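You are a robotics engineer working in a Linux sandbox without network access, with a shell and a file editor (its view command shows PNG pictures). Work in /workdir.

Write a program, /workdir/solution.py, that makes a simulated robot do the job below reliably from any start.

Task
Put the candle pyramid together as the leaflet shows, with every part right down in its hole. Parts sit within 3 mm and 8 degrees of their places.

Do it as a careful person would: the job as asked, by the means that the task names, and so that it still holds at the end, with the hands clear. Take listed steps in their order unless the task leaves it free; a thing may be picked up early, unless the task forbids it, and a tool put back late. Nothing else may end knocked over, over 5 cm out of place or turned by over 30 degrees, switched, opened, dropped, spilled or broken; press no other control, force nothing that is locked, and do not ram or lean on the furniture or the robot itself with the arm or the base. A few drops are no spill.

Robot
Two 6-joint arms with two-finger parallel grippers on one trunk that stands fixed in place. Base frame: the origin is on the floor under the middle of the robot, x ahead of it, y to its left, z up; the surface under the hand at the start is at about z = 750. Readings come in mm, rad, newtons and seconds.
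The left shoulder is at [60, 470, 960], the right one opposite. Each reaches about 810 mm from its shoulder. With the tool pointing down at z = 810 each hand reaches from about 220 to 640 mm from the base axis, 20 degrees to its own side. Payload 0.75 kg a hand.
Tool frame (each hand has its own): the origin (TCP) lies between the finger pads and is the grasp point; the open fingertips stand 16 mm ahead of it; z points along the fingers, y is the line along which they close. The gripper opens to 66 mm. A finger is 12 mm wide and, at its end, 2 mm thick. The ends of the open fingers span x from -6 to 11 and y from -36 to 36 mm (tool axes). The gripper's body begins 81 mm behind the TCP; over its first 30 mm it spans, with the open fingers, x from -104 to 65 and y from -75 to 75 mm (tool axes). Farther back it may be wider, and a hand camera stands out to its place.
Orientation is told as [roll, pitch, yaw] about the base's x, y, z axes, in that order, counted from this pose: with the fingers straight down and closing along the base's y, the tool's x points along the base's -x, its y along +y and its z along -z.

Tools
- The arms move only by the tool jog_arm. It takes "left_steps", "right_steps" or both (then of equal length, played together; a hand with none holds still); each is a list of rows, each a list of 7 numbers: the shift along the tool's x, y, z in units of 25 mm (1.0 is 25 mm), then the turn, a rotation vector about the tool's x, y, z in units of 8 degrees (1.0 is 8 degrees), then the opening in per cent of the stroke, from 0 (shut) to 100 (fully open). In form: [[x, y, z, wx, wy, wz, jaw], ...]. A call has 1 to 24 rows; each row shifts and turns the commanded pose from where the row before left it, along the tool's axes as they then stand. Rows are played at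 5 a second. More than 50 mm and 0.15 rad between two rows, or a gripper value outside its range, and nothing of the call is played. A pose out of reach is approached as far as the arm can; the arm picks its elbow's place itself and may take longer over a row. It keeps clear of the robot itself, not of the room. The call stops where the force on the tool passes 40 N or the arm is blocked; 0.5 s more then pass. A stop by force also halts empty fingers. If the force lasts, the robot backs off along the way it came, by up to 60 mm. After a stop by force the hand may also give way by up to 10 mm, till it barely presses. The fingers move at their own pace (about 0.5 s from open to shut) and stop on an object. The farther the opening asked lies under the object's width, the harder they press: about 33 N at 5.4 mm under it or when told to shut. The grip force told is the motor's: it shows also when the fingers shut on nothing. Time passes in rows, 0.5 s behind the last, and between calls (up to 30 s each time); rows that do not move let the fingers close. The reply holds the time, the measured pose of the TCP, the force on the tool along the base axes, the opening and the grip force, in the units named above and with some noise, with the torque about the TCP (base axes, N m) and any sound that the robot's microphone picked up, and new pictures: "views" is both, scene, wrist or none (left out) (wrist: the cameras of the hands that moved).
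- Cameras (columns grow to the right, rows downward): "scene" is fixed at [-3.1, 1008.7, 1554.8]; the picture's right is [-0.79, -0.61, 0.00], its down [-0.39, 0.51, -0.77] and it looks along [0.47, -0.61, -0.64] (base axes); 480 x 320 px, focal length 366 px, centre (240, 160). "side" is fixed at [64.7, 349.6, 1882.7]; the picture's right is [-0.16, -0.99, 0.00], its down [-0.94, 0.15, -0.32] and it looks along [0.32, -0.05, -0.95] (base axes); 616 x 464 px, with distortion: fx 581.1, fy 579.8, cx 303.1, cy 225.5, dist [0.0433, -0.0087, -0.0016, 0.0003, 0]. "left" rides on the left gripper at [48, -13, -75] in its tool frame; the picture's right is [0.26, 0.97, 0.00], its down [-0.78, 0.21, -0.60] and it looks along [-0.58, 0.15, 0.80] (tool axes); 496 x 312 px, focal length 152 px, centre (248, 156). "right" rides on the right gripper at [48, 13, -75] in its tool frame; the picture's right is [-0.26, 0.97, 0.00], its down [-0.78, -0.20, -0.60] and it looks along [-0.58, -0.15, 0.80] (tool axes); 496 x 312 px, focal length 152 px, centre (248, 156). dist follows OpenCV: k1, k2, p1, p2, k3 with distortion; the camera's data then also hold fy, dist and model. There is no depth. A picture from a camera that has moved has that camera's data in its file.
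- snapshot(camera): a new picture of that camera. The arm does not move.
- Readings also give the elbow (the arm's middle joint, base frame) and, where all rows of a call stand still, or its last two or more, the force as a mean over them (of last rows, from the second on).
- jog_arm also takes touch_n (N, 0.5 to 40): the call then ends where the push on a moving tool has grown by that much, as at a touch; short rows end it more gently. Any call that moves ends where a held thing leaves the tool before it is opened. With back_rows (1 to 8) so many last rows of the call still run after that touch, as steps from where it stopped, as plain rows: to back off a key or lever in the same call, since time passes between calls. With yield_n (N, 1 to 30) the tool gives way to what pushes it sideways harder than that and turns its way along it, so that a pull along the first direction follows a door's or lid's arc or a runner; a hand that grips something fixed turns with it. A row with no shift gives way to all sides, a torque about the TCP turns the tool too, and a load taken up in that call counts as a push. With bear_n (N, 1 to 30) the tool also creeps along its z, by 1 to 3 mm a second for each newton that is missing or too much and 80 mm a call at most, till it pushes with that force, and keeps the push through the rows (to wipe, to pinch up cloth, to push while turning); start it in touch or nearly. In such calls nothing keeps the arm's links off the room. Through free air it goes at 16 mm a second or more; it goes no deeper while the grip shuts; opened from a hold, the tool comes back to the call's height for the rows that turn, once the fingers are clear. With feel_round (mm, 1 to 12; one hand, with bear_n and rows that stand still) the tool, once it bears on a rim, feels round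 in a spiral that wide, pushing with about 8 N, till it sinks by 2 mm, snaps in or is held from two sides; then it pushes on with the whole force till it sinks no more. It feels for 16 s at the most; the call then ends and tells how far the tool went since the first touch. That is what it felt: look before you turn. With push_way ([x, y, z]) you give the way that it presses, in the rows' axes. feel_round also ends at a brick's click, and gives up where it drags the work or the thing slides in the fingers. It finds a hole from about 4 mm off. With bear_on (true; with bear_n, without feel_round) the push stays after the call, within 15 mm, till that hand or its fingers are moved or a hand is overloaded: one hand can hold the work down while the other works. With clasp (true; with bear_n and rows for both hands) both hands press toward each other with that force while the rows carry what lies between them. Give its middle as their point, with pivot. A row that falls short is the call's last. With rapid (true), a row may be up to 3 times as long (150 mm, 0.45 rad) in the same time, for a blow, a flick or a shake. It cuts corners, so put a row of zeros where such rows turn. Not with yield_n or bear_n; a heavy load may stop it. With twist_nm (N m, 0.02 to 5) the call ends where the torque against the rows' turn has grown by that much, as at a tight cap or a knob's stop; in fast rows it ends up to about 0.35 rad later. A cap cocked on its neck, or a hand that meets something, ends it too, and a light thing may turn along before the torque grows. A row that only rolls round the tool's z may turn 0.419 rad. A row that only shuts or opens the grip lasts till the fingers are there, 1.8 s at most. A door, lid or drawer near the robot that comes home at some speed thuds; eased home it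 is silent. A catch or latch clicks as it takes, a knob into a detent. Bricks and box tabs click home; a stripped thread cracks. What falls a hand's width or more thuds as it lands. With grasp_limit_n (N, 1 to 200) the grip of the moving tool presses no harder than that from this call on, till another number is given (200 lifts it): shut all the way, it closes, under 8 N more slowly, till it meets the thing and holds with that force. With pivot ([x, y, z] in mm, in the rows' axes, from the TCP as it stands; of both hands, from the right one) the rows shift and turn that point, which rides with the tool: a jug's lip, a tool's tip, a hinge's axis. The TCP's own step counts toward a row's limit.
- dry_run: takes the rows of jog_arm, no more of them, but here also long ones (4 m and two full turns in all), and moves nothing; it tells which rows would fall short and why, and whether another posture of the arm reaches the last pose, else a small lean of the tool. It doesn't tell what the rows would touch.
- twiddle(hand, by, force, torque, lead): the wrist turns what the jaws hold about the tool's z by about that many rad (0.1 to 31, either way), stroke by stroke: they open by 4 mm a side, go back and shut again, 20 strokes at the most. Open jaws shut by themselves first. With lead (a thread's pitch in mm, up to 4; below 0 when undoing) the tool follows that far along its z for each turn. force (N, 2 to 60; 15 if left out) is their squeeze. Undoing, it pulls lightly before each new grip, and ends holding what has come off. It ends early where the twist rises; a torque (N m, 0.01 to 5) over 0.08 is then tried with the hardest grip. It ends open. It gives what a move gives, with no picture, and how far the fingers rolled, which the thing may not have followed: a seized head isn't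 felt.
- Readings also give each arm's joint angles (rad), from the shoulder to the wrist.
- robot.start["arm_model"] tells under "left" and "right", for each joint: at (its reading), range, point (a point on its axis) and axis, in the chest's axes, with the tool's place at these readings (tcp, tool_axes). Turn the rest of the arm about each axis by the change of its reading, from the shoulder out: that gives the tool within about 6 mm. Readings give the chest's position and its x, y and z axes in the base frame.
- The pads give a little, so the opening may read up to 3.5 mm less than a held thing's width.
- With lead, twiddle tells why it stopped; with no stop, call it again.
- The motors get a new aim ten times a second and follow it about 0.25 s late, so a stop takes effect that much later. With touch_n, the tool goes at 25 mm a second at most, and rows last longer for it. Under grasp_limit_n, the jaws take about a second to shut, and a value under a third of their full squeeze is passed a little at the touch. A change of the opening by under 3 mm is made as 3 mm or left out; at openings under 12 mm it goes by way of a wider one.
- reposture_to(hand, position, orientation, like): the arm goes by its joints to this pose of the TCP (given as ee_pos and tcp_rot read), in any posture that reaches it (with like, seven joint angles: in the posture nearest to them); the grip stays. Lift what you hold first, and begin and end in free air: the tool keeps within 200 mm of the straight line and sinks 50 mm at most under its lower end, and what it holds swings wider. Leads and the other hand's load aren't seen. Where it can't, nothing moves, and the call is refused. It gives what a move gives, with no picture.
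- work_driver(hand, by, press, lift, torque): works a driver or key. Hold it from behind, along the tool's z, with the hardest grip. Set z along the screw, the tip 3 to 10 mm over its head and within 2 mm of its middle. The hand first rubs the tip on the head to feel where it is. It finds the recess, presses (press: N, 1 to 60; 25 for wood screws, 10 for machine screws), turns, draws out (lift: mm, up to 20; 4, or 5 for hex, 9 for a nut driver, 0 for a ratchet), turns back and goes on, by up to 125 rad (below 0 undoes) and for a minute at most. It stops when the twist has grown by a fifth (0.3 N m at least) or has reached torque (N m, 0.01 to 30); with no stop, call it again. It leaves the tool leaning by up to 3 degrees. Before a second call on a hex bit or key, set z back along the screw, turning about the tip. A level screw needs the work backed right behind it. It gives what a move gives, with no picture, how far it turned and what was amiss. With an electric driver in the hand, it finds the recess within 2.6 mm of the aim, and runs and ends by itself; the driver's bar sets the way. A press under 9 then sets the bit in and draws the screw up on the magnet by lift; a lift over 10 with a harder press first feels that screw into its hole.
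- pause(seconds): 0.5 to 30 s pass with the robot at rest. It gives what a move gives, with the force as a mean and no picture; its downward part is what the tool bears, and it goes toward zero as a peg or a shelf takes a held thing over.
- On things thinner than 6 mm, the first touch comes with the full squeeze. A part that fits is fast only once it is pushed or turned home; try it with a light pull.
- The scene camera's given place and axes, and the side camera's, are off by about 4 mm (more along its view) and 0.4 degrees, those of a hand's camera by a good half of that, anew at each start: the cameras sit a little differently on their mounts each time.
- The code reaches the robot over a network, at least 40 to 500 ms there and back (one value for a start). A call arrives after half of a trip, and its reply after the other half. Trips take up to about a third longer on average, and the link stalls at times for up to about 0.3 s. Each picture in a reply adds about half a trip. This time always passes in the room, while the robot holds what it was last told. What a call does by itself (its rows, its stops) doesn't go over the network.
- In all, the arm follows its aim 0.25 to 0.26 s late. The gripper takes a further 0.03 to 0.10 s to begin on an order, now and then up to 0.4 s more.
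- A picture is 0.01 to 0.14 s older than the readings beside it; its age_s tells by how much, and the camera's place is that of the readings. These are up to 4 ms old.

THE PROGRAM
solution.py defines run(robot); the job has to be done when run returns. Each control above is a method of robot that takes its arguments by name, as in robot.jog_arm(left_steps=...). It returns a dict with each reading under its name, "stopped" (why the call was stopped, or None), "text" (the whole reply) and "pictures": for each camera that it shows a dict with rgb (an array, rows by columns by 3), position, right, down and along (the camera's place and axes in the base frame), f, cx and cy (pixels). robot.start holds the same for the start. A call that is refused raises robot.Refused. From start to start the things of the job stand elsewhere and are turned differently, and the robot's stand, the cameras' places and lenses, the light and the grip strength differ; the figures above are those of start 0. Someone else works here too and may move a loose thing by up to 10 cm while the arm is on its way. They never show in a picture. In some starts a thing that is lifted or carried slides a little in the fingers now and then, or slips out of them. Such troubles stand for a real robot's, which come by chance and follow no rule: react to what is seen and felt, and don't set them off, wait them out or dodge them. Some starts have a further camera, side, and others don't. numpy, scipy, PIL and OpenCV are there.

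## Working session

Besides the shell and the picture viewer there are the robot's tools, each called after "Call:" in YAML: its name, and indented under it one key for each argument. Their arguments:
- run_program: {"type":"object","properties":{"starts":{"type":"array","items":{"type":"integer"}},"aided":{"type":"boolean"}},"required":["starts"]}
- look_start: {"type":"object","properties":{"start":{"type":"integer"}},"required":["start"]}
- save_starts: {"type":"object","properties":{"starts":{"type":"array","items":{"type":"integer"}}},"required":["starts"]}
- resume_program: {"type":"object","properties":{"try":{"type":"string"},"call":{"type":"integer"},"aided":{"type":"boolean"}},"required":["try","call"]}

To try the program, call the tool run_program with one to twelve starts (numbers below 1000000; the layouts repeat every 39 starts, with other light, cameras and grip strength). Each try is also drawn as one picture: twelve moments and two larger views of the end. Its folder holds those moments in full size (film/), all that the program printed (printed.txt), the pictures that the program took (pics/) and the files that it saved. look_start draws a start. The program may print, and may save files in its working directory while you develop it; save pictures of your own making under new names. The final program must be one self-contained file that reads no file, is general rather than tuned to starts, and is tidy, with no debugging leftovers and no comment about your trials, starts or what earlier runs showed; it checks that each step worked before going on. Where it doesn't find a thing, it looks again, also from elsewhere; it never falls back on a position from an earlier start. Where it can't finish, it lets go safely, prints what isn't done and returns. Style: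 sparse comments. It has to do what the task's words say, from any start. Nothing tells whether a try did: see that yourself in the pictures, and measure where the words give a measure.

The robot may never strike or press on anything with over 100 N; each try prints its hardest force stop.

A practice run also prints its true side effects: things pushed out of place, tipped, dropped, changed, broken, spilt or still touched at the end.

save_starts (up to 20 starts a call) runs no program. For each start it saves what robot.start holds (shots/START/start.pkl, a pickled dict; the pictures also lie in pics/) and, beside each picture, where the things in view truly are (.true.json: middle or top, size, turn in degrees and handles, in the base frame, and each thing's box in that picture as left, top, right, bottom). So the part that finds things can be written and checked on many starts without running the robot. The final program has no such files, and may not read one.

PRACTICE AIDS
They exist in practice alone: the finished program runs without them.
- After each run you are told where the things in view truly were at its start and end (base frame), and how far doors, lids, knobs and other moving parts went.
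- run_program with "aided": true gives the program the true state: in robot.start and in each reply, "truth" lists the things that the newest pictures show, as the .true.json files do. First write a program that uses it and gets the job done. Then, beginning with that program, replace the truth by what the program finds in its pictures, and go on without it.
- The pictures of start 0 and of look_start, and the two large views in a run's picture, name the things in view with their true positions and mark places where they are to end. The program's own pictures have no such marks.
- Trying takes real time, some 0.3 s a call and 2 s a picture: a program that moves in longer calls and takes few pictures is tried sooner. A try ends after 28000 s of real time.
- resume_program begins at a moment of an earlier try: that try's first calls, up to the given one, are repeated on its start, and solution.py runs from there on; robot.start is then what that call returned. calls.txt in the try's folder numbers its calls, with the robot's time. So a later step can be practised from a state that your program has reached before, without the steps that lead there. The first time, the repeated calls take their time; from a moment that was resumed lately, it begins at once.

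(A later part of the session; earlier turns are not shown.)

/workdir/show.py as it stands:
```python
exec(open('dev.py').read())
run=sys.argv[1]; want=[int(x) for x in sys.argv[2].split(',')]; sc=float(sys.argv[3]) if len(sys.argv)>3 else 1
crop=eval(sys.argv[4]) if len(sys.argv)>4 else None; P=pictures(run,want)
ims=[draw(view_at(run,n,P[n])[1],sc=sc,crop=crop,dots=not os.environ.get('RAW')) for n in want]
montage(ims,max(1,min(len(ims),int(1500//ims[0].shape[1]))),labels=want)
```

View /workdir/v/m.png

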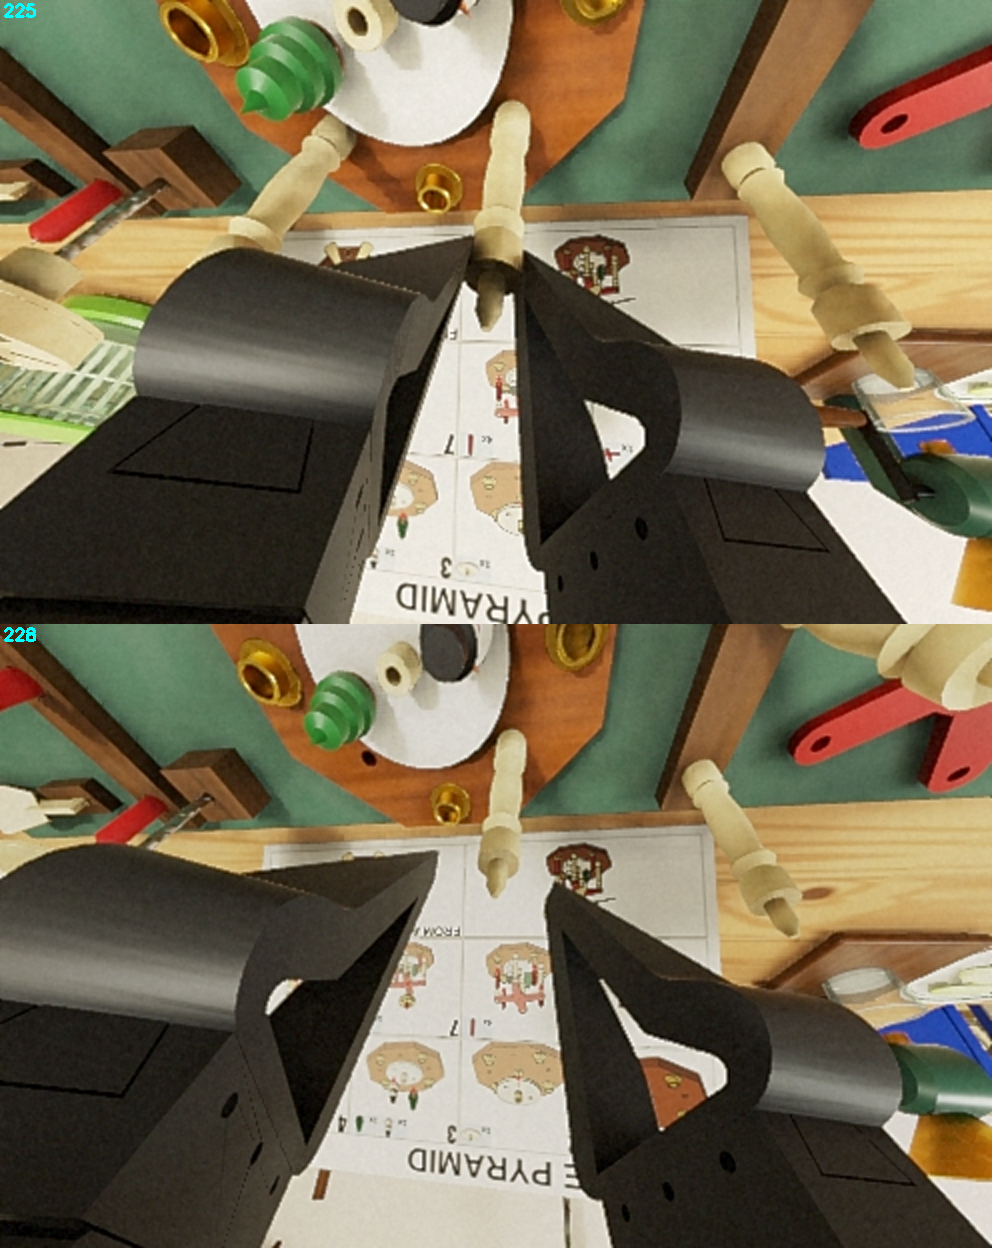

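```bash
cd /workdir && python show.py 038_start194 "1315,1321,1327,1381,1435,1438" 1.3 | tail -3
```

```text
(no output)
```

View /workdir/v/m.png

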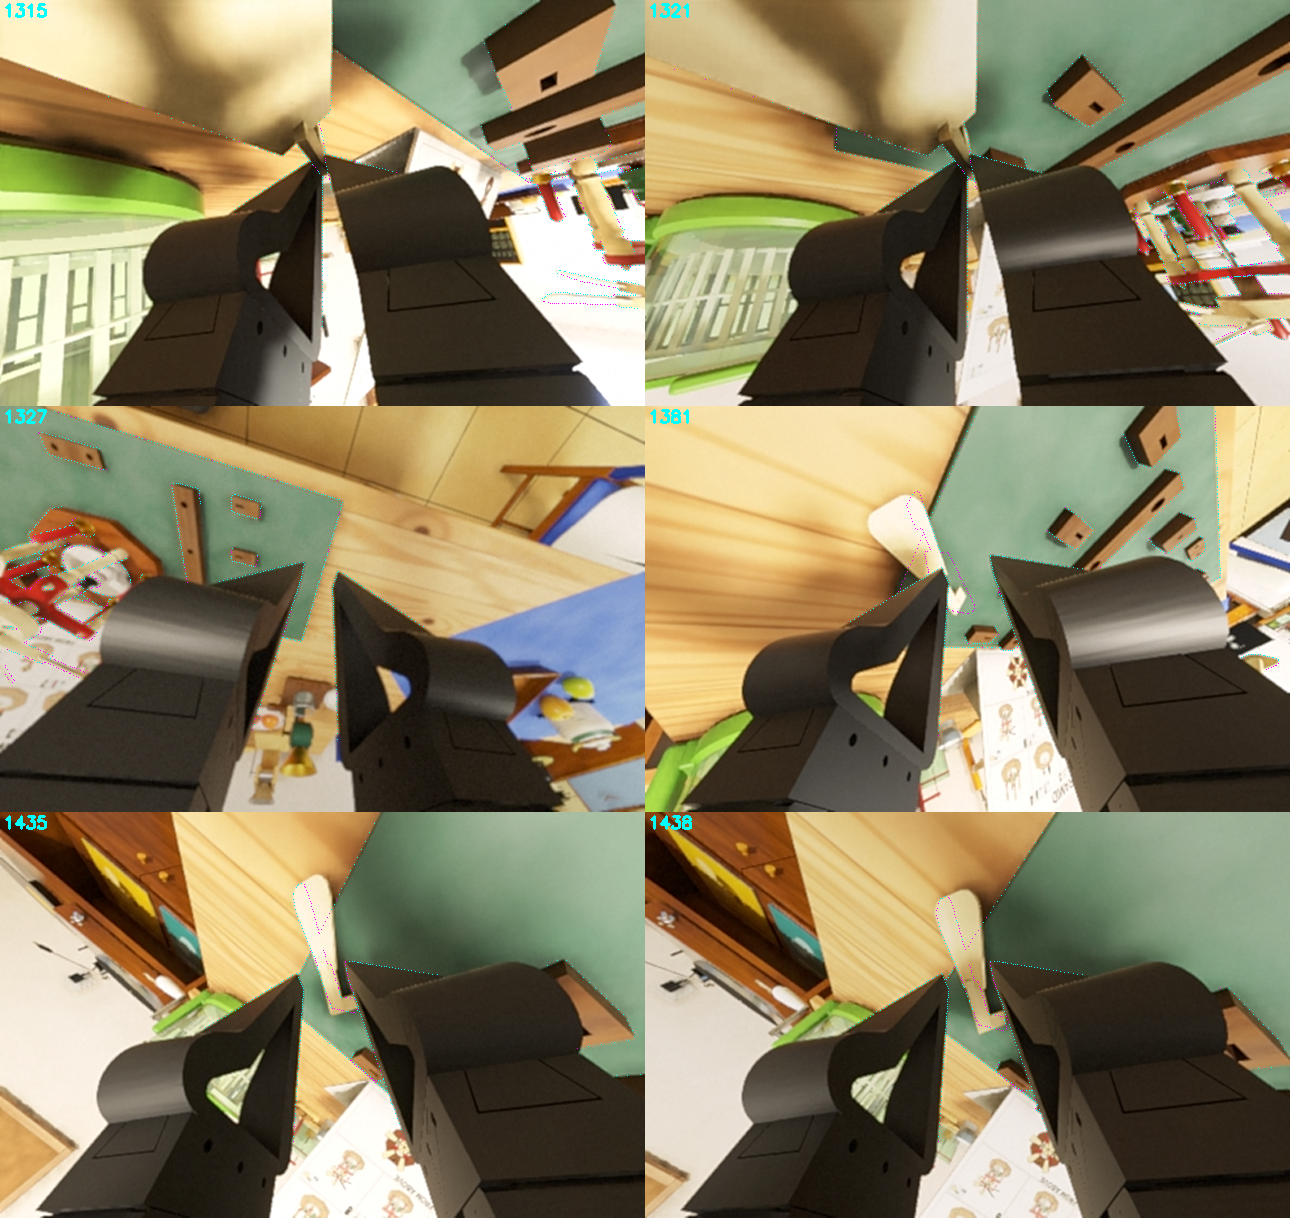

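```bash
cd /workdir && ls src && wc -l src/*.py && grep -n "^def \|^class \|    def " src/h_plan.py
```

```text
a_geo.py
b_parts.py
c_vision.py
d_arm.py
e_cell.py
f_paths.py
g_find.py
h_plan.py
i_hands.py
j_job.py
   294 src/a_geo.py
   180 src/b_parts.py
   249 src/c_vision.py
   164 src/d_arm.py
   317 src/e_cell.py
   225 src/f_paths.py
   174 src/g_find.py
   323 src/h_plan.py
   583 src/i_hands.py
   400 src/j_job.py
  2909 total
5:def matched(kind, T, like):
12:def awkwardness(arm, q):
17:def bad_memories(cell, hand):
21:class Stance:
24:    def __init__(self, site, grasp, T, opening, way, cost):
29:def grasp_as_held(part, planned=None, back=0.0):
36:def clearance(cell, part, T, within=10.0, ignore=()):
44:class Site:
49:    def __init__(self, cell, arm, part, T, rise=10.0, spins=None, ignore=()):
56:    def sweep(self, width, with_part):
62:    def reachable(self, grasp):
74:    def bound(self, grasp):
78:    def stance(self, grasp):
90:    def as_held(self, planned=None):
94:    def room(self, sweep, hand, moves, enough):
105:    def check(self, grasp, T, cost):
123:def transfer(source, target, limit=math.inf):
139:def meeting(cell, part):
162:def seats_of(cell, kind):
175:def vacant(cell, part, seats):
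180:def in_the_way(cell, kind, seat):
186:def in_holder(part):
195:def holders_of(cell, part):
202:def spots_of(cell, part, R, most):
217:def lay_down(cell, part):
240:def site_at(cell, arm, part, seat):
248:class Move:
251:    def __init__(self, part, seat, cost, take, leave):
256:class Planner:
261:    def __init__(self, cell):
264:    def site(self, arm, part, seat):
270:    def direct(self, part, seat, limit=math.inf, source=None):
279:    def relayed(self, part, seats, stops, limit):
292:    def plan(self, parts, seats):
301:    def rescue(self, parts):
313:    def detour(self, parts, seats, limit):
```

```bash
cd /workdir && cat src/h_plan.py
```

```text
# ---------------------------------------------------------------- choosing grasps

def matched(kind, T, like):
    """Among a part's equal poses, the one that is nearest to `like`."""
    if not kind.folds:
        return pose(T[:3, 3], swing(like[:3, 2], T[:3, 2]) @ like[:3, :3])
    return min((T @ spin(a) for a in kind.spins()), key=lambda U: norm(gap(U, like)[3:]))


def awkwardness(arm, q):
    near_limit = np.maximum(0.25 - np.minimum(q - arm.low, arm.high - q), 0).sum()
    return 6 * near_limit + 0.35 * abs(q[3]) + 0.12 * abs(q[5]) + 3 * max(0.75 - q[2], 0) + 2 * max(0.5 - q[4], 0)


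def bad_memories(cell, hand):
    return sum(1.5 for T in cell.failed if norm(hand[:3, 3] - T[:3, 3]) < 12 and norm(gap(hand, T)[3:]) < 18 * DEG)


class Stance:
    """How an arm takes or leaves a part: the grasp, the part's pose, the opening and the clear way in and out."""

    def __init__(self, site, grasp, T, opening, way, cost):
        self.arm, self.rise = site.arm, site.rise
        self.grasp, self.T, self.opening, self.way, self.cost = grasp, T, opening, way, cost


def grasp_as_held(part, planned=None, back=0.0):
    """The grasp as the part really hangs in the hand, or that with the hand drawn back a little."""
    grasp = Grasp((0, 0, 0), 0, 0, planned.width if planned else part.arm.width + 1.5, 0)
    grasp.T = inv(matched(part.kind, part.node.T, inv(planned.T)) if planned else part.node.T) @ pose(-Z * back)
    return grasp


def clearance(cell, part, T, within=10.0, ignore=()):
    """The least distance of a part at this pose from the kit and the other parts."""
    P = apply(T, part.kind.points)
    bodies = [(b.shape, b.world()) for b in (*cell.fixtures, cell.room)]
    bodies += [(p.kind.shape, p.world()) for p in cell.parts if p is not part and p not in ignore]
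    return min(shape.distance(apply(inv(U), P), within).min() for shape, U in bodies)


class Site:
    """A pose of a part, with the stances that an arm has there.

    `rise` is how far the part is lifted out or lowered in, and `aimed` tells that its tip has to be in view."""

    def __init__(self, cell, arm, part, T, rise=10.0, spins=None, ignore=()):
        self.cell, self.arm, self.part, self.T = cell, arm, part, T
        self.spins, self.ignore = part.kind.spins() if spins is None else spins, [part, *ignore]
        clear = (h for h in np.arange(rise, 160, 6) if clearance(cell, part, shifted(T, Z * h), ignore=ignore) > 6)
        self.rise = rise and next(clear, 160)
        self.sweeps, self.reached, self.best, self.aimed, self.extra = {}, {}, {}, False, []

    def sweep(self, width, with_part):
        if (width, with_part) not in self.sweeps:
            extra = self.extra + [(self.part.kind.shape, self.T)] * with_part
            self.sweeps[width, with_part] = Sweep(self.cell, self.arm, width, None, self.ignore, extra, alone=True)
        return self.sweeps[width, with_part]

    def reachable(self, grasp):
        if grasp not in self.reached:
            arm, found = self.arm, []
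            tip = inv(grasp.T @ arm.mount)[:3, 3]
            blind = self.aimed * min(max(math.atan2(abs(tip[1]), tip[2]) / DEG - 42, 0) / 10, 2.5) ** 2
            for a in self.spins:
                q = arm.ik(self.T @ spin(a) @ grasp.T)
                if arm.allows(q):
                    found.append((blind + awkwardness(arm, q) + bad_memories(self.cell, self.T @ spin(a) @ grasp.T), a))
            self.reached[grasp] = sorted(found)
        return self.reached[grasp]

    def bound(self, grasp):
        found = self.reachable(grasp)
        return found[0][0] if found else math.inf

    def stance(self, grasp):
        if grasp not in self.best:
            best = None
            for cost, a in self.reachable(grasp):
                if best and cost >= best.cost:
                    break
                found = self.check(grasp, self.T @ spin(a), cost)
                if found and (best is None or found.cost < best.cost):
                    best = found
            self.best[grasp] = best
        return self.best[grasp]

    def as_held(self, planned=None):
        """The stance for a held part; if it hangs deep in the hand, the fingertips may just touch something."""
        return self.stance(grasp_as_held(self.part, planned)) or self.stance(grasp_as_held(self.part, planned, 3.0))

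    def room(self, sweep, hand, moves, enough):
        """The least room of the hand at these shifts of its pose; negative where the arm doesn't reach."""
        for move in (moves[-1], *moves[:-1]):
            T = shifted(hand, move)
            q = self.arm.solve(T)
            reached = q is not None and q[2] > 0.5 and np.minimum(q - self.arm.low, self.arm.high - q).min() > 0.02
            enough = sweep.room(q, T, enough) if reached else -9.0
            if enough < 0:
                break
        return enough

    def check(self, grasp, T, cost):
        hand = T @ grasp.T
        lifts = np.outer(np.linspace(0, self.rise, 2 + int(self.rise / 15)), Z)
        held = self.room(self.sweep(grasp.width, False), hand, lifts, 6.0)
        best = None
        for spare, extra in ((20, 0), (13, 0.4), (8, 1)) if held >= 0 else ():
            opening = min(grasp.width + spare, 66)
            for way in (-hand[:3, 2], unit(Z - hand[:3, 2]), Z):
                room = self.room(self.sweep(opening, True), hand, np.outer((0, 0.25, 0.6, 1), way * BACK_OFF), held)
                if room >= 0:
                    total = cost + extra + 3 * (1 - room / 6) ** 2
                    if best is None or total < best.cost:
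                        best = Stance(self, grasp, T, opening, way, total)
                    if room >= 2:
                        return best
        return best


def transfer(source, target, limit=math.inf):
    """The cheapest grasp that works at both sites: its cost and the two stances."""
    best = None
    bounds = [(g.cost + source.bound(g) + target.bound(g), k) for k, g in enumerate(source.part.kind.grasps)]
    for bound, k in sorted(bounds):
        if bound >= limit:
            break
        grasp = source.part.kind.grasps[k]
        take = source.stance(grasp)
        leave = take and target.stance(grasp)
        if leave and grasp.cost + take.cost + leave.cost < limit:
            limit = grasp.cost + take.cost + leave.cost
            best = limit, take, leave
    return best


def meeting(cell, part):
    """The holding arm's posture and the other arm's stance for passing a part from hand to hand."""
    giver, taker, found = part.arm, cell.other(part.arm), []
    for _ in range(2500):
        at = RNG.uniform((330, -150, 880), (520, 150, 1080))
        T = pose(at, rot(unit(RNG.normal(size=3)) * math.pi * RNG.random() ** 0.4))
        q = giver.ik(T @ inv(part.node.T))
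        for grasp in part.kind.grasps if giver.allows(q) and awkwardness(giver, q) < 1.5 else ():
            other = taker.ik(T @ grasp.T) if grasp.cost < 1.3 else None
            if taker.allows(other):
                cost = awkwardness(giver, q) + awkwardness(taker, other) + grasp.cost + at[2] / 150
                found.append((cost, len(found), q, grasp))
    sweep = sweep_now(cell, giver)
    for _, _, q, grasp in sorted(found)[:400]:
        if sweep.room(q, enough=25.0) > 24:
            site = Site(cell, taker, part, giver.hand(q) @ part.node.T, 0)
            site.extra = hand_bodies(giver, q, giver.width)
            stance = site.stance(grasp)
            if stance and stance.cost < 3:
                return q, stance
    raise Trouble('the hands have no place to meet')


def seats_of(cell, kind):
    """Where parts of this kind belong."""
    home = {part.kind: part.node for part in cell.parts if part.seat}
    if kind in (FIR, SNOWMAN):
        return [Seat(pose((x, 0, 19.3)), [8], home[DISC], True) for x in (PEG_AT, -PEG_AT) if DISC in home]
    if kind is VANE:
        return [Seat(spin(k * math.pi / 3) @ pose((SLOT_AT + 0.25, 0, 146.2)), [15], home[HUB], True)
                for k in range(6) if HUB in home]
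    at, gates = {DISC: ((0, 0, 6.7), [18.4]), POST: ((POST_AT, POST_AT, 4.8), [15]), CROSS: ((0, 0, 129.3), [18]),
                 CANDLE: ((CUP_AT, 0, 21.5), [12.4]), HUB: ((0, 0, 38.7), [101.1, 17])}[kind]
    return [Seat(pose(apply(spin(a), at)), gates, cell.base, True) for a in QUARTERS[:kind.count]]


def vacant(cell, part, seats):
    others = [p.world()[:3, 3] for p in cell.parts if p is not part]
    return [seat for seat in seats if all(norm(seat.world()[:3, 3] - at) > 12 for at in others)]


def in_the_way(cell, kind, seat):
    """The loose parts that lie in a seat or over it."""
    P = np.vstack([apply(seat.world(), kind.points) + Z * h for h in (0, 12, 24)])
    return [p for p in cell.parts if not p.seat and p.kind.shape.distance(apply(inv(p.world()), P), 2.0).min() < 1]


def in_holder(part):
    """The pose of the holder in which a part stands or leans, or None."""
    for T, depth in part.kind.holders:
        mouth = apply(inv(part.node.T) @ T, depth * Z)
        if norm(mouth[:2]) < 5 and abs(mouth[2] - depth) < 13 and angle(T[:3, 2], part.node.T[:3, 2]) < 20 * DEG:
            return T
    return None


def holders_of(cell, part):
    seats = [Seat(spin(1, rotvec(swing(T[:3, 2], Z)), apply(T, -8 * Z)) @ T, [depth], cell.kit)
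             for T, depth in part.kind.holders if norm(gap(T, part.node.T)[:3]) > 5]
    return [seat for seat in vacant(cell, part, seats)
            if clearance(cell, part, shifted(seat.world(), Z * (seat.gates[0] + 8))) > 4]


def spots_of(cell, part, R, most):
    """Free places on the mat to lay a part at, tipped by R; those that suit both arms come first."""
    kind, found = part.kind, []
    height = 1 - (kind.points @ R[2]).min()
    for x, y, turn in itertools.product(range(-200, 50, 40), range(-400, 400, 40), range(0, 360, 30)):
        Q = rot(Z * turn * DEG) @ R
        T = pose((x, y, height) - Q @ kind.key * (1, 1, 0), Q)
        P = apply(T, kind.points[::6]) * (1, 1, 0)
        if P[:, 0].min() > MAT_X[0] + 10 and KIT.distance(P + 13 * Z, 13.0).min() > 12.5:
            far = [norm(apply(cell.kit.T @ T, (0, 0, 0)) - arm.shoulder) for arm in cell.arms]
            found.append((max(far) + RNG.uniform(0, 60), len(found), Seat(T, [], cell.kit)))
    free = (seat for _, _, seat in sorted(found) if clearance(cell, part, shifted(seat.world(), Z * 20), 20.0) > 18)
    return list(itertools.islice(free, most))


def lay_down(cell, part):
    """The hand's pose for leaving a held part on the mat, the height to come from, the opening and the way back."""
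    arm, kind = part.arm, part.kind
    spots = spots_of(cell, part, kind.rests[:2][-1] if kind.lying is None else kind.lying, 40)
    for raised, seat in itertools.product(np.radians([0, 20, 40, 60]), spots):
        T = seat.world() @ spin(-raised, Y)
        T = shifted(T, Z * (cell.kit.T[2, 3] + 5 - apply(T, kind.points)[:, 2].min()))
        stance = Site(cell, arm, part, T).as_held()
        if stance and stance.cost < 6:
            return stance.T @ inv(part.node.T), stance.rise, stance.opening, stance.way
    sweep, found = sweep_now(cell, arm), []
    places = itertools.product(range(-180, 50, 40), range(-400, 400, 40))
    for (x, y), heading, tilt in itertools.product(places, range(-90, 91, 45), (0, 30)):
        R = tool(heading * DEG, tilt * DEG)
        hand = pose(apply(cell.kit.T, (x, y, 6 - ((sweep.points @ R[2]) - sweep.margins).min())), R)
        low, high = arm.solve(hand), arm.solve(shifted(hand, 25 * Z))
        if low is not None and high is not None and sweep.room(low) > 3:
            found.append((awkwardness(arm, low) - sweep.room(high, enough=30.0) / 10 - x / 100, len(found), hand))
    if not found:
        raise Trouble('there is no place for the %s' % part.kind.name)
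    return min(found)[2], 25, min(arm.width + 15, 66), Z


def site_at(cell, arm, part, seat):
    rise = (seat.gates[0] if seat.gates else 0) + HOVER - seat.drop
    turning = [p for p in cell.parts if seat.turn and p.node.parent is seat.on]
    site = Site(cell, arm, part, shifted(seat.world(), Z * seat.drop), rise, None if seat.gates else [0.0], turning)
    site.aimed = bool(seat.gates)
    return site


class Move:
    """A part's way from where it is to a seat, in one grasp; with no stance to leave it in, into a hand."""

    def __init__(self, part, seat, cost, take, leave):
        self.part, self.seat, self.cost, self.take, self.leave = part, seat, cost, take, leave
        self.fair = cost < (9.0 if seat.final else 11.5)


class Planner:
    """Finds the next move, by way of a holder or the mat where no single grasp will do."""

    GOOD, RELAY = 4.5, 1.5

    def __init__(self, cell):
        self.cell, self.sites = cell, {}

    def site(self, arm, part, seat):
        if (arm, part, seat) not in self.sites:
            self.sites[arm, part, seat] = (site_at(self.cell, arm, part, seat) if seat else
                                           Site(self.cell, arm, part, part.world()))
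        return self.sites[arm, part, seat]

    def direct(self, part, seat, limit=math.inf, source=None):
        best = None
        for arm, extra in zip(self.cell.arms, (seat.cost, seat.cost + 0.5)):
            found = transfer(self.site(arm, part, source), self.site(arm, part, seat), limit - extra)
            if found:
                limit = found[0] + extra
                best = Move(part, seat, limit, *found[1:])
        return best

    def relayed(self, part, seats, stops, limit):
        best = None
        for stop in stops:
            first = self.direct(part, stop, limit - self.RELAY)
            for seat in seats if first else ():
                second = self.direct(part, seat, limit - self.RELAY - first.cost, stop)
                if second:
                    limit = first.cost + self.RELAY + second.cost
                    best = Move(part, stop, limit, first.take, first.leave)
            if limit < 2 * self.GOOD - 1:
                break
        return best

    def plan(self, parts, seats):
        """The first move toward bringing one of the parts to one of the seats."""
        best = None
        for part, seat in itertools.product(parts, seats):
            best = self.direct(part, seat, best.cost if best else math.inf) or best
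        for part in parts if not best or best.cost > self.GOOD else ():
            best = self.relayed(part, seats, holders_of(self.cell, part), best.cost if best else math.inf) or best
        return best or self.rescue(parts)

    def rescue(self, parts):
        """A fallen vane that suits no ordinary grasp is picked up in whatever way it offers."""
        best, limit = None, math.inf
        for part, arm in itertools.product(parts, self.cell.arms):
            site, extra = self.site(arm, part, None), 3 if part.node.T[2, 2] < 0.85 else 10
            for grasp in PICKUPS if part.kind is VANE and in_holder(part) is None else ():
                stance = site.bound(grasp) + grasp.cost + extra < limit and site.stance(grasp)
                if stance and stance.cost + grasp.cost + extra < limit:
                    limit = stance.cost + grasp.cost + extra
                    best = Move(part, Seat(part.node.T, [], self.cell.kit), limit, stance, None)
        return best

    def detour(self, parts, seats, limit):
        """A first move by way of the mat; from there it may take a holder as well to get to a seat."""
        for part in parts:
            if part.kind.lying is not None and part.moves < 4:
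                spots = spots_of(self.cell, part, part.kind.lying, 150)
                best = self.relayed(part, seats, spots, limit)
                if not best and limit == math.inf and in_holder(part) is None:
                    best = self.relayed(part, holders_of(self.cell, part), spots, limit)
                if best:
                    return best
        return None
```

```bash
cd /workdir && grep -n "MAT_X\|MAT_Y" src/*.py && cat src/j_job.py
```

```text
src/b_parts.py:6:MAT_X, MAT_Y = (-234.4, 112.7), (-458.0, 416.6)
src/b_parts.py:11:    s = Shape(4.0).box(MAT, MAT_X, MAT_Y, (-2, 0))
src/g_find.py:56:        sunk = (np.maximum(-2 - P[..., 2], 0) * (P[..., 0] > MAT_X[0]) * (P[..., 0] < MAT_X[1])).max(1)
src/g_find.py:157:    return z[(x > MAT_X[0]) & (x < MAT_X[1])].min(initial=9.0)
src/h_plan.py:210:        if P[:, 0].min() > MAT_X[0] + 10 and KIT.distance(P + 13 * Z, 13.0).min() > 12.5:
src/i_hands.py:530:MAT_MIDDLE, MAT_GYRATION = np.array([np.mean(MAT_X), np.mean(MAT_Y), 0]), 270.0
src/j_job.py:270:                and np.abs(apply(part.node.T, part.kind.points)[:, 0] - np.mean(MAT_X)).max() > np.ptp(MAT_X) / 2 + 10]


# ---------------------------------------------------------------- the job

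LEAFLET = DISC, FIR, SNOWMAN, POST, CROSS, CANDLE, HUB, VANE
UNSEEN = Shape().box(OTHER, (-290, 130), (-480, 440), (0, 175), edges=False).done()
SHIFTS = [far * np.array([-math.cos(a), math.sin(a), 0])
          for far, ways in ((0, [0]), (30, [0]), (64, [-40, 0, 35]), (100, [-25, 0, 25])) for a in np.radians(ways)]
NEAREST_BASE, MOST_STEPS, MOST_MISHAPS = 435.0, 160, 14
LOOKOUTS = {'left': ((-150, 300), (20, 320), (-160, 80), (-10, 0), (-170, -120), (0, -170)),
            'right': ((-160, -360), (20, -350), (-80, -200))}


class Job:
    def __init__(self, robot):
        self.cell, self.shifts_tried = Cell(robot), set()
        self.known = self.stowed = self.checked = False
        self.surveys = self.drags = self.audits = self.nudges = self.turns = 0

    def loose(self, kind):
        return [part for part in self.cell.parts if part.kind is kind and not part.seat]

    def lacking(self, kind):
        return kind.count - sum(part.kind is kind and part.seat is not None for part in self.cell.parts)

    def all_known(self):
        return len(self.cell.parts) == sum(kind.count for kind in KINDS)

    def begin(self):
        cell = self.cell
        cell.calibrate()
        for _ in range(2):
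            if cell.find_kit():
                return
            for arm in cell.arms:
                cell.follow(arm, np.linspace(arm.q, solved(arm, pose(PARKS[arm.side], tool(0))), 20))
        raise Trouble('the kit is not to be seen')

    def tour(self, arm):
        """Views of the mat from above, from other places on each survey."""
        cell, views, vary = self.cell, [], min(self.surveys, 1)
        park(cell, cell.other(arm))
        for x, y in LOOKOUTS[arm.side]:
            target, slope = apply(cell.kit.T, (x, y, 20) + vary * RNG.uniform(-35, 35, 3) * (1, 1, 0)), 0.85
            slope += vary * RNG.uniform(-0.15, 0.12)
            q = vantage(cell, arm, target, 270, lambda sight, far: far / 150 + 1.5 * abs(sight[2] + slope))
            if q is not None:
                travel(cell, arm, q)
                views.append(cell.look(arm))
        return [view for view in views if view.sure]

    def survey(self):
        """Checks the known parts and searches for the others."""
        cell = self.cell
        cell.hazards = [(UNSEEN, cell.kit.T)]
        views = [view for view in map(cell.look, cell.arms) if view.sure]
        for arm in cell.arms:
            views += self.tour(arm)
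            least = 0.5 if self.all_known() else 0.65
            for part in list(cell.parts):
                self.check(nearest_views(cell.dress(views), part, 3), part, least)
            Finder(cell, views + cell.overview()).search()
            if self.all_known() and self.surveys < 2:
                break
        for kind in LEAFLET:
            for part in self.loose(kind):
                self.recognise(cell.dress(views), part)
        cell.hazards, self.known, self.surveys = [], True, self.surveys + 1
        for part in self.loose(POST) + self.loose(CANDLE):
            self.tell_ends(part)

    def tell_ends(self, part):
        """Looks at a fallen post or candle from the side till it is plain which end is which."""
        cell, axis, middle = self.cell, part.world()[:3, 2], apply(part.world(), part.kind.shape.middle)
        arms = sorted(cell.arms, key=lambda arm: norm(middle - arm.shoulder))
        for arm, askew, slope in [(arm, *way) for arm in arms for way in ((0, 0.85), (0.4, 0.7), (-0.4, 0.7))]:
            if part.right_way_round > 11 or in_holder(part) is not None:
                return
            q = vantage(cell, arm, middle, 100,
                        lambda sight, far: far / 50 + 2 * abs(sight @ axis - askew) + abs(sight[2] + slope))
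            if q is not None:
                park(cell, cell.other(arm))
                travel(cell, arm, q)
                view = cell.look(arm)
                track_loose(cell, view, part)
                turned_round(view, part)

    def check(self, views, part, least):
        """Forgets a part that the views don't bear out; a seated one has the benefit of the doubt and a closer look."""
        cell, gone = self.cell, False
        if not part.seat:
            gone = not views or (track(cell, views, part, spread(0.5, 1), spread(3, 5)) or 0) < least
        elif views and support(views, [part.node])[0] < 0.65:
            score = track_seated(cell, views, part) or 1
            try:
                gone = score < 0.55 and not self.verify(part) and score < 0.33
            except Lost as lost:
                gone = lost.part is part
        if gone:
            cell.forget(part)

    def recognise(self, views, part):
        """Notes a part that was found in its seat."""
        for seat in vacant(self.cell, part, seats_of(self.cell, part.kind)):
            d = gap(part.world(), matched(part.kind, seat.world(), part.world()))
            if norm(d[:3]) < 5 and norm(d[3:]) < 10 * DEG:
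                seated(self.cell, nearest_views(views, part, 3), part, seat)

    def closer_look(self, arm, part, seat):
        """A sure view of a seat from the side, with the base in it; none if that can't be had."""
        cell, target = self.cell, apply(seat.world(), part.kind.key)
        others = [(p.kind.shape, p.world()) for p in cell.parts if p is not part]

        def suits(camera):
            eye, (u, v, depth) = camera[:3, 3], apply(inv(camera) @ cell.base.world(), (0, 0, 0))
            in_view = abs(u) < 1.3 * depth and -0.85 * depth < v < 0.3 * depth
            return in_view and cast(others, eye, unit(target - eye)[None])[0][0] > norm(target - eye) - 15

        for slope in (0.45, 0.8):
            q = vantage(cell, arm, target, 130, lambda sight, far: far / 100 + 2 * abs(sight[2] + slope), suits)
            if q is not None:
                travel(cell, arm, q)
                view = cell.look(arm)
                if view.sure:
                    return [view]
        return []

    def verify(self, part):
        """Measures a seated part anew from close by. False if it can't be seen, and then it counts as before."""
        views = self.closer_look(self.cell.left, part, part.seat)
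        if support(views, [part.node])[1] < 20:
            return False
        seated(self.cell, views, part, part.seat)
        return True

    def inspect(self, arm, part, seat):
        """Sees whether a part has got into its seat; in doubt, also from the side."""
        cell = self.cell
        views, good = [cell.look(arm)], False
        with contextlib.suppress(Lost):
            good = seated(cell, views, part, seat, strict=True)
        if not good:
            views = [view for view in views + self.closer_look(arm, part, seat) if view.sure] or views
            good = seated(cell, views, part, seat)
        if good and seat.final and part.kind in (DISC, HUB) and not cell.riders(part):
            orient(cell, views, part)
        return good

    def carry_out(self, move):
        cell, part, arm = self.cell, move.part, move.take.arm
        stance = move.take
        try:
            if not take(cell, part, stance):
                return
            part.moves += 1
            if not move.leave:
                if not self.holder_for(part, 4.0):
                    hand_over(cell, part)
                return self.put_away(part.arm, part)
            stance, self.checked = move.leave, self.checked and not move.seat.final
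            Insertion(cell, part, move.seat, stance).run()
            if not move.seat.gates:
                track_loose(cell, cell.look(arm), part)
            elif not self.inspect(arm, part, move.seat):
                raise Trouble('the %s is not right down' % part.kind.name)
            part.tries = 0
        except Trouble:
            part.tries += 1
            cell.failed.append(stance.T @ stance.grasp.T)
            raise

    def holder_for(self, part, limit=math.inf):
        """The handiest holder that takes a part as it hangs in the hand, with the stance there; or None."""
        found = [(seat, site_at(self.cell, part.arm, part, seat).as_held()) for seat in holders_of(self.cell, part)]
        return min((f for f in found if f[1] and f[1].cost < limit), key=lambda f: f[1].cost, default=None)

    def put_away(self, arm, part):
        """Frees a hand: the part goes into a holder if that works, else it is let go close over the mat."""
        found = part.tries < 3 and self.holder_for(part)
        if not found:
            return self.let_go(arm, part)
        Insertion(self.cell, part, *found).run()
        self.inspect(arm, part, found[0])

    def let_go(self, arm, part):
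        cell = self.cell
        hand, rise, opening, way = lay_down(cell, part)
        reach(cell, arm, lambda: shifted(hand, Z * rise), lambda view: None)
        slide(cell, arm, hand, 4.0)
        cell.grip(arm, opening)
        cell.forget(part)
        self.known = False
        back_off(cell, arm, way)

    def recover(self, trouble):
        """Gets the hands free after a mishap."""
        cell = self.cell
        if not cell.check_kit():
            self.known = False
        for arm in cell.arms:
            part = cell.held(arm)
            if part and arm.width < 1.2:
                cell.forget(part)
                cell.grip(arm, 30)
                self.known = False
            elif part:
                withdraw(cell, arm)
                if isinstance(trouble, Lost) and trouble.part is part or part.tries > 3:
                    self.let_go(arm, part)
                else:
                    part.tries += 1
                    self.put_away(arm, part)
        if isinstance(trouble, Lost):
            if trouble.part in cell.parts and not trouble.part.arm:
                cell.forget(trouble.part)
            self.known = False

    def stow(self, part):
        holders = holders_of(self.cell, part)
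        move = Planner(self.cell).plan([part], holders) if holders else None
        if move and (move.cost < 9 or not move.leave):
            self.carry_out(move)

    def open_seats(self, kind):
        """Lists of seats that may be filled next, the preferred list first: far seats go before near ones."""
        cell = self.cell
        placed = [part for part in cell.parts if part.seat]
        seats = [seat for seat in seats_of(cell, kind)
                 if all(norm(seat.world()[:3, 3] - part.world()[:3, 3]) > 14 for part in placed)]
        seats.sort(key=lambda seat: (not in_the_way(cell, kind, seat), -norm(seat.world()[:3, 3] - cell.left.shoulder)))
        if kind is CANDLE:
            return [[seat, Seat(seat.T, seat.gates, seat.on, True, drop=5.0)] for seat in seats]
        if kind is not VANE or seats and in_the_way(cell, kind, seats[0]):
            return [[seat] for seat in seats]
        # Vanes go in so that they balance, and the hub is turned to suit the arm.
        load = sum((part.seat.T[:2, 3] for part in placed if part.kind is VANE), np.zeros(2))
        even, dial = [seat for seat in seats if norm(load + seat.T[:2, 3]) < 1.1 * SLOT_AT] or seats, {}
        for turn, seat in itertools.product(np.radians(sorted(range(-160, 181, 20), key=abs)), even):
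            T = spin(turn) @ seat.T
            if not turn or self.turns < 16:
                heading = round(math.atan2(T[1, 0], T[0, 0]) / DEG) % 360
                dial.setdefault(heading, Seat(T, seat.gates, seat.on, True, turn=turn))
        return [list(dial.values()), seats]

    def dragged(self):
        return gap(self.cell.kit.T, self.cell.room.T)[:3] * (1, 1, 0)

    def helpful_shift(self, parts, seats, limit):
        """The board's place, counted from where it stood at first, that suits these parts best; None if none helps."""
        cell, before, found = self.cell, self.cell.kit.T, []
        stage = sum(part.seat is not None for part in cell.parts)
        for k, to in enumerate(SHIFTS if self.drags < 12 else ()):
            T, way = shifted(cell.room.T, to), norm(to - self.dragged())
            if way > 20 and T[0, 3] > NEAREST_BASE and (stage, k) not in self.shifts_tried:
                cell.kit.T, planner = T, Planner(cell)
                try:
                    moves = [planner.plan([part], seats) for part in parts]
                finally:
                    cell.kit.T = before
                costs = [move.cost if move else math.inf for move in moves]
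                if min(costs) < limit:
                    found.append((np.minimum(costs, 18).mean() + (way + norm(to)) / 70, k))
        if not found:
            return None
        self.shifts_tried.add((stage, min(found)[1]))
        return SHIFTS[min(found)[1]] - 5 * X

    def overhanging(self):
        return [part for part in self.cell.parts if part.node.parent is self.cell.kit and in_holder(part) is None
                and np.abs(apply(part.node.T, part.kind.points)[:, 0] - np.mean(MAT_X)).max() > np.ptp(MAT_X) / 2 + 10]

    def shift_board(self, to):
        cell, self.nudges = self.cell, 0
        if self.overhanging():
            self.survey()
        for part in self.overhanging():
            self.stow(part)
            if not self.known:
                self.survey()
        for _ in range(4):
            way = to - self.dragged()
            if norm(way) > 16:
                self.drags += 1
                drag(cell, way / math.ceil(norm(way) / 72))

    def advance(self, kind):
        """Brings a part of this kind nearer to a seat, or shifts the board where an arm doesn't reach."""
        cell, choices = self.cell, self.open_seats(kind)
        for seats in choices:
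            blocking = [part for seat in seats if not seat.turn for part in in_the_way(cell, kind, seat)]
            for part in blocking:
                if part.kind is not kind and part.moves < 3:
                    part.moves += 1
                    return self.stow(part)
            parts = [part for part in self.loose(kind) if part in blocking] or self.loose(kind)
            move = Planner(cell).plan(parts, seats)
            cost = move.cost if move else math.inf
            if not (move and move.fair):
                shift = self.helpful_shift(parts, seats, cost - 2)
                if shift is not None:
                    return self.shift_board(shift)
            if cost > 9:
                move = Planner(cell).detour(parts, seats, cost - 1) or move
            if move and move.seat.turn:
                self.turns += 1
                hub = next(part for part in cell.parts if part.node is move.seat.on)
                return straighten(cell, hub, float(np.clip(move.seat.turn, -60 * DEG, 60 * DEG)))
            if move:
                return self.carry_out(move)
        self.known = False
        raise Trouble('there is no way to bring a %s to its place' % kind.name)

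    def audit(self):
        """Looks the pyramid over from several sides; what seems amiss gets a closer look."""
        cell, views = self.cell, []
        target = apply(cell.kit.T, (0, 0, 100))
        for arm, side in ((cell.right, 0.5), (cell.left, -0.9), (cell.left, 0.0)):
            q = vantage(cell, arm, target, 230, lambda sight, far: far / 150 + norm(sight - (0.8, side, -0.5)) * 2)
            if q is not None:
                park(cell, cell.other(arm))
                travel(cell, arm, q)
                views.append(cell.look(arm))
        views, self.audits = [view for view in views if view.sure], self.audits + 1
        for part in sorted((part for part in cell.parts if part.seat), key=lambda part: LEAFLET.index(part.kind)):
            seen, before = nearest_views(views, part, 3), (part.world(), part.cov, part.seat.on, part.seat)
            with contextlib.suppress(Lost):
                if not seen or seated(cell, seen, part, part.seat):
                    continue
            part.rest(*before)
            self.verify(part)

    def step(self):
        """Does the next thing on the leaflet. False when there is none left."""
        cell = self.cell
        kind = next((kind for kind in LEAFLET if self.lacking(kind)), None)
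        top = next((part for k in (HUB, CROSS) for part in cell.parts if part.kind is k and part.seat), None)
        if not self.known:
            self.survey()
        elif not self.stowed:
            self.stowed = True
            for hub in self.loose(HUB):
                self.stow(hub)
        elif kind in (HUB, None) and top and lean(top) > (2.5 if top.kind is HUB else 1.5) and self.nudges < 4:
            self.nudges += 1
            straighten(cell, top)
        elif not kind and norm(self.dragged()) > 42 and self.drags < 20:
            self.checked = False
            self.shift_board(20 * unit(self.dragged()))
        elif kind in (CROSS, HUB, None) and not self.checked and self.audits < 9:
            self.checked = True
            self.audit()
        elif kind and not self.loose(kind):
            self.known = False
            raise Trouble('a %s is missing' % kind.name)
        elif kind:
            self.advance(kind)
        else:
            return False
        return True

    def work(self):
        trouble, mishaps = None, 0
        for _ in range(MOST_STEPS):
            try:
                if trouble:
                    self.recover(trouble)
                    trouble = None
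                if not self.step():
                    return
            except Exception as error:
                trouble, mishaps = error, mishaps + 1
                print('trouble:', error)
                if mishaps > MOST_MISHAPS:
                    return

    def finish(self):
        """Frees the hands, takes them away and tells what isn't done."""
        cell = self.cell
        for arm in cell.arms:
            try:
                withdraw(cell, arm)
                if cell.held(arm):
                    self.let_go(arm, cell.held(arm))
                park(cell, arm)
            except Exception as error:
                print('trouble:', error)
        undone = ['%d x %s' % (self.lacking(kind), kind.name) for kind in LEAFLET if self.lacking(kind)]
        undone += ['the frame leans' for part in cell.parts if part.kind is HUB and part.seat and lean(part) > 4]
        print('not done: ' + ', '.join(undone) if undone else 'the pyramid is complete')


def run(robot):
    job = Job(robot)
    try:
        job.begin()
    except Trouble as error:
        print('nothing is done:', error)
        return
    job.work()
    job.finish()
```

```bash
cd /workdir && cat t104.py; python sm.py 038_start194 | cut -c1-220 | tail -30; grep -n "no place to meet" runs/038_start194*/trace.txt | head -3; sed -n '/^def hand_over/,/^def /p' src/i_hands.py
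```

```text
exec(open('dev.py').read())
for run,n in eval(sys.argv[1]):
    j=state(run,n); c=j.cell; p=next(p for p in c.parts if p.arm); arm=p.arm; g=grasp_as_held(p)
    print(run,n,p.kind.name,arm.side,'pad at',apply(g.T,PAD),'z',g.T[:3,2],'w',arm.width)
    for seat in vacant(c,p,seats_of(c,p.kind))[:3]+holders_of(c,p)[:3]:
        st=site_at(c,arm,p,seat).as_held(); print(' seat',seat.final,seat.T[:3,3],st and (round(st.cost,1),st.opening))
    t=time.time(); hand,rise,op,way=lay_down(c,p); T=hand@p.node.T
    print(' lay',(inv(c.kit.T)@T)[:3,3],'tilt',angle(T[:3,2],Z)/DEG,'tool',180-angle(hand[:3,2],Z)/DEG,rise,op,round(time.time()-t,1))
   1299 == survey 19 seated 18
   vaneR@1299:0/0 
   1315 == hand over
   1315 ! TROUBLE the hands have no place to meet in hand_over>meeting
   1318 ! put_away
   1318 ! let_go
   1325 ! forget vane
   1348 ! closer look vane 0.48
   1351 ! closer look vane 0.5
   1368 ! closer look vane 0.49
   1371 ! closer look vane 0.48
   1376 == survey 19 seated 18
   vaneR@1376:0/0 
   1381 ! TROUBLE the vane is not where it was in take>seize>reach>review>track_loose
   1383 ! forget vane
   1405 ! closer look vane 0.44
   1408 ! closer look vane 0.53
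   1425 ! closer look vane 0.45
   1430 == survey 19 seated 18
   vaneR@1430:0/0 
   1438 ! TROUBLE the vane is not where it was in take>seize>track_loose
   1440 ! forget vane
   1462 ! closer look vane 0.47
   1478 ! closer look vane 0.52
   1483 == survey 18 seated 18
   1483 ! TROUBLE a vane is missing in step
   1521 ! forget vane
   1523 == survey 18 seated 18
   1523 ! TROUBLE a vane is missing in step
  
265:1315 ! TROUBLE the hands have no place to meet in hand_over>meeting
def hand_over(cell, part):
    """Passes a held part on to the other hand."""
    giver, before = part.arm, (part.node.T, part.cov)
    q, stance = meeting(cell, part)
    travel(cell, giver, q)
    cell.look(giver)
    part.cov = about(spread(7, 3), PAD - part.node.T[:3, 3])
    try:
        for _ in range(3):
            stance.T = part.world()
            if seize(cell, part, stance):
                note_held(part, stance)
                break
        else:
            raise Trouble('the hands do not meet')
    finally:
        if part.arm is giver:
            part.hang(giver, *before)
    cell.grip(giver, giver.width + 10)
    back_off(cell, giver, -giver.hand()[:3, 2])
    park(cell, giver)
    track_held(cell, cell.look(part.arm), part)


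def lean(part):
```

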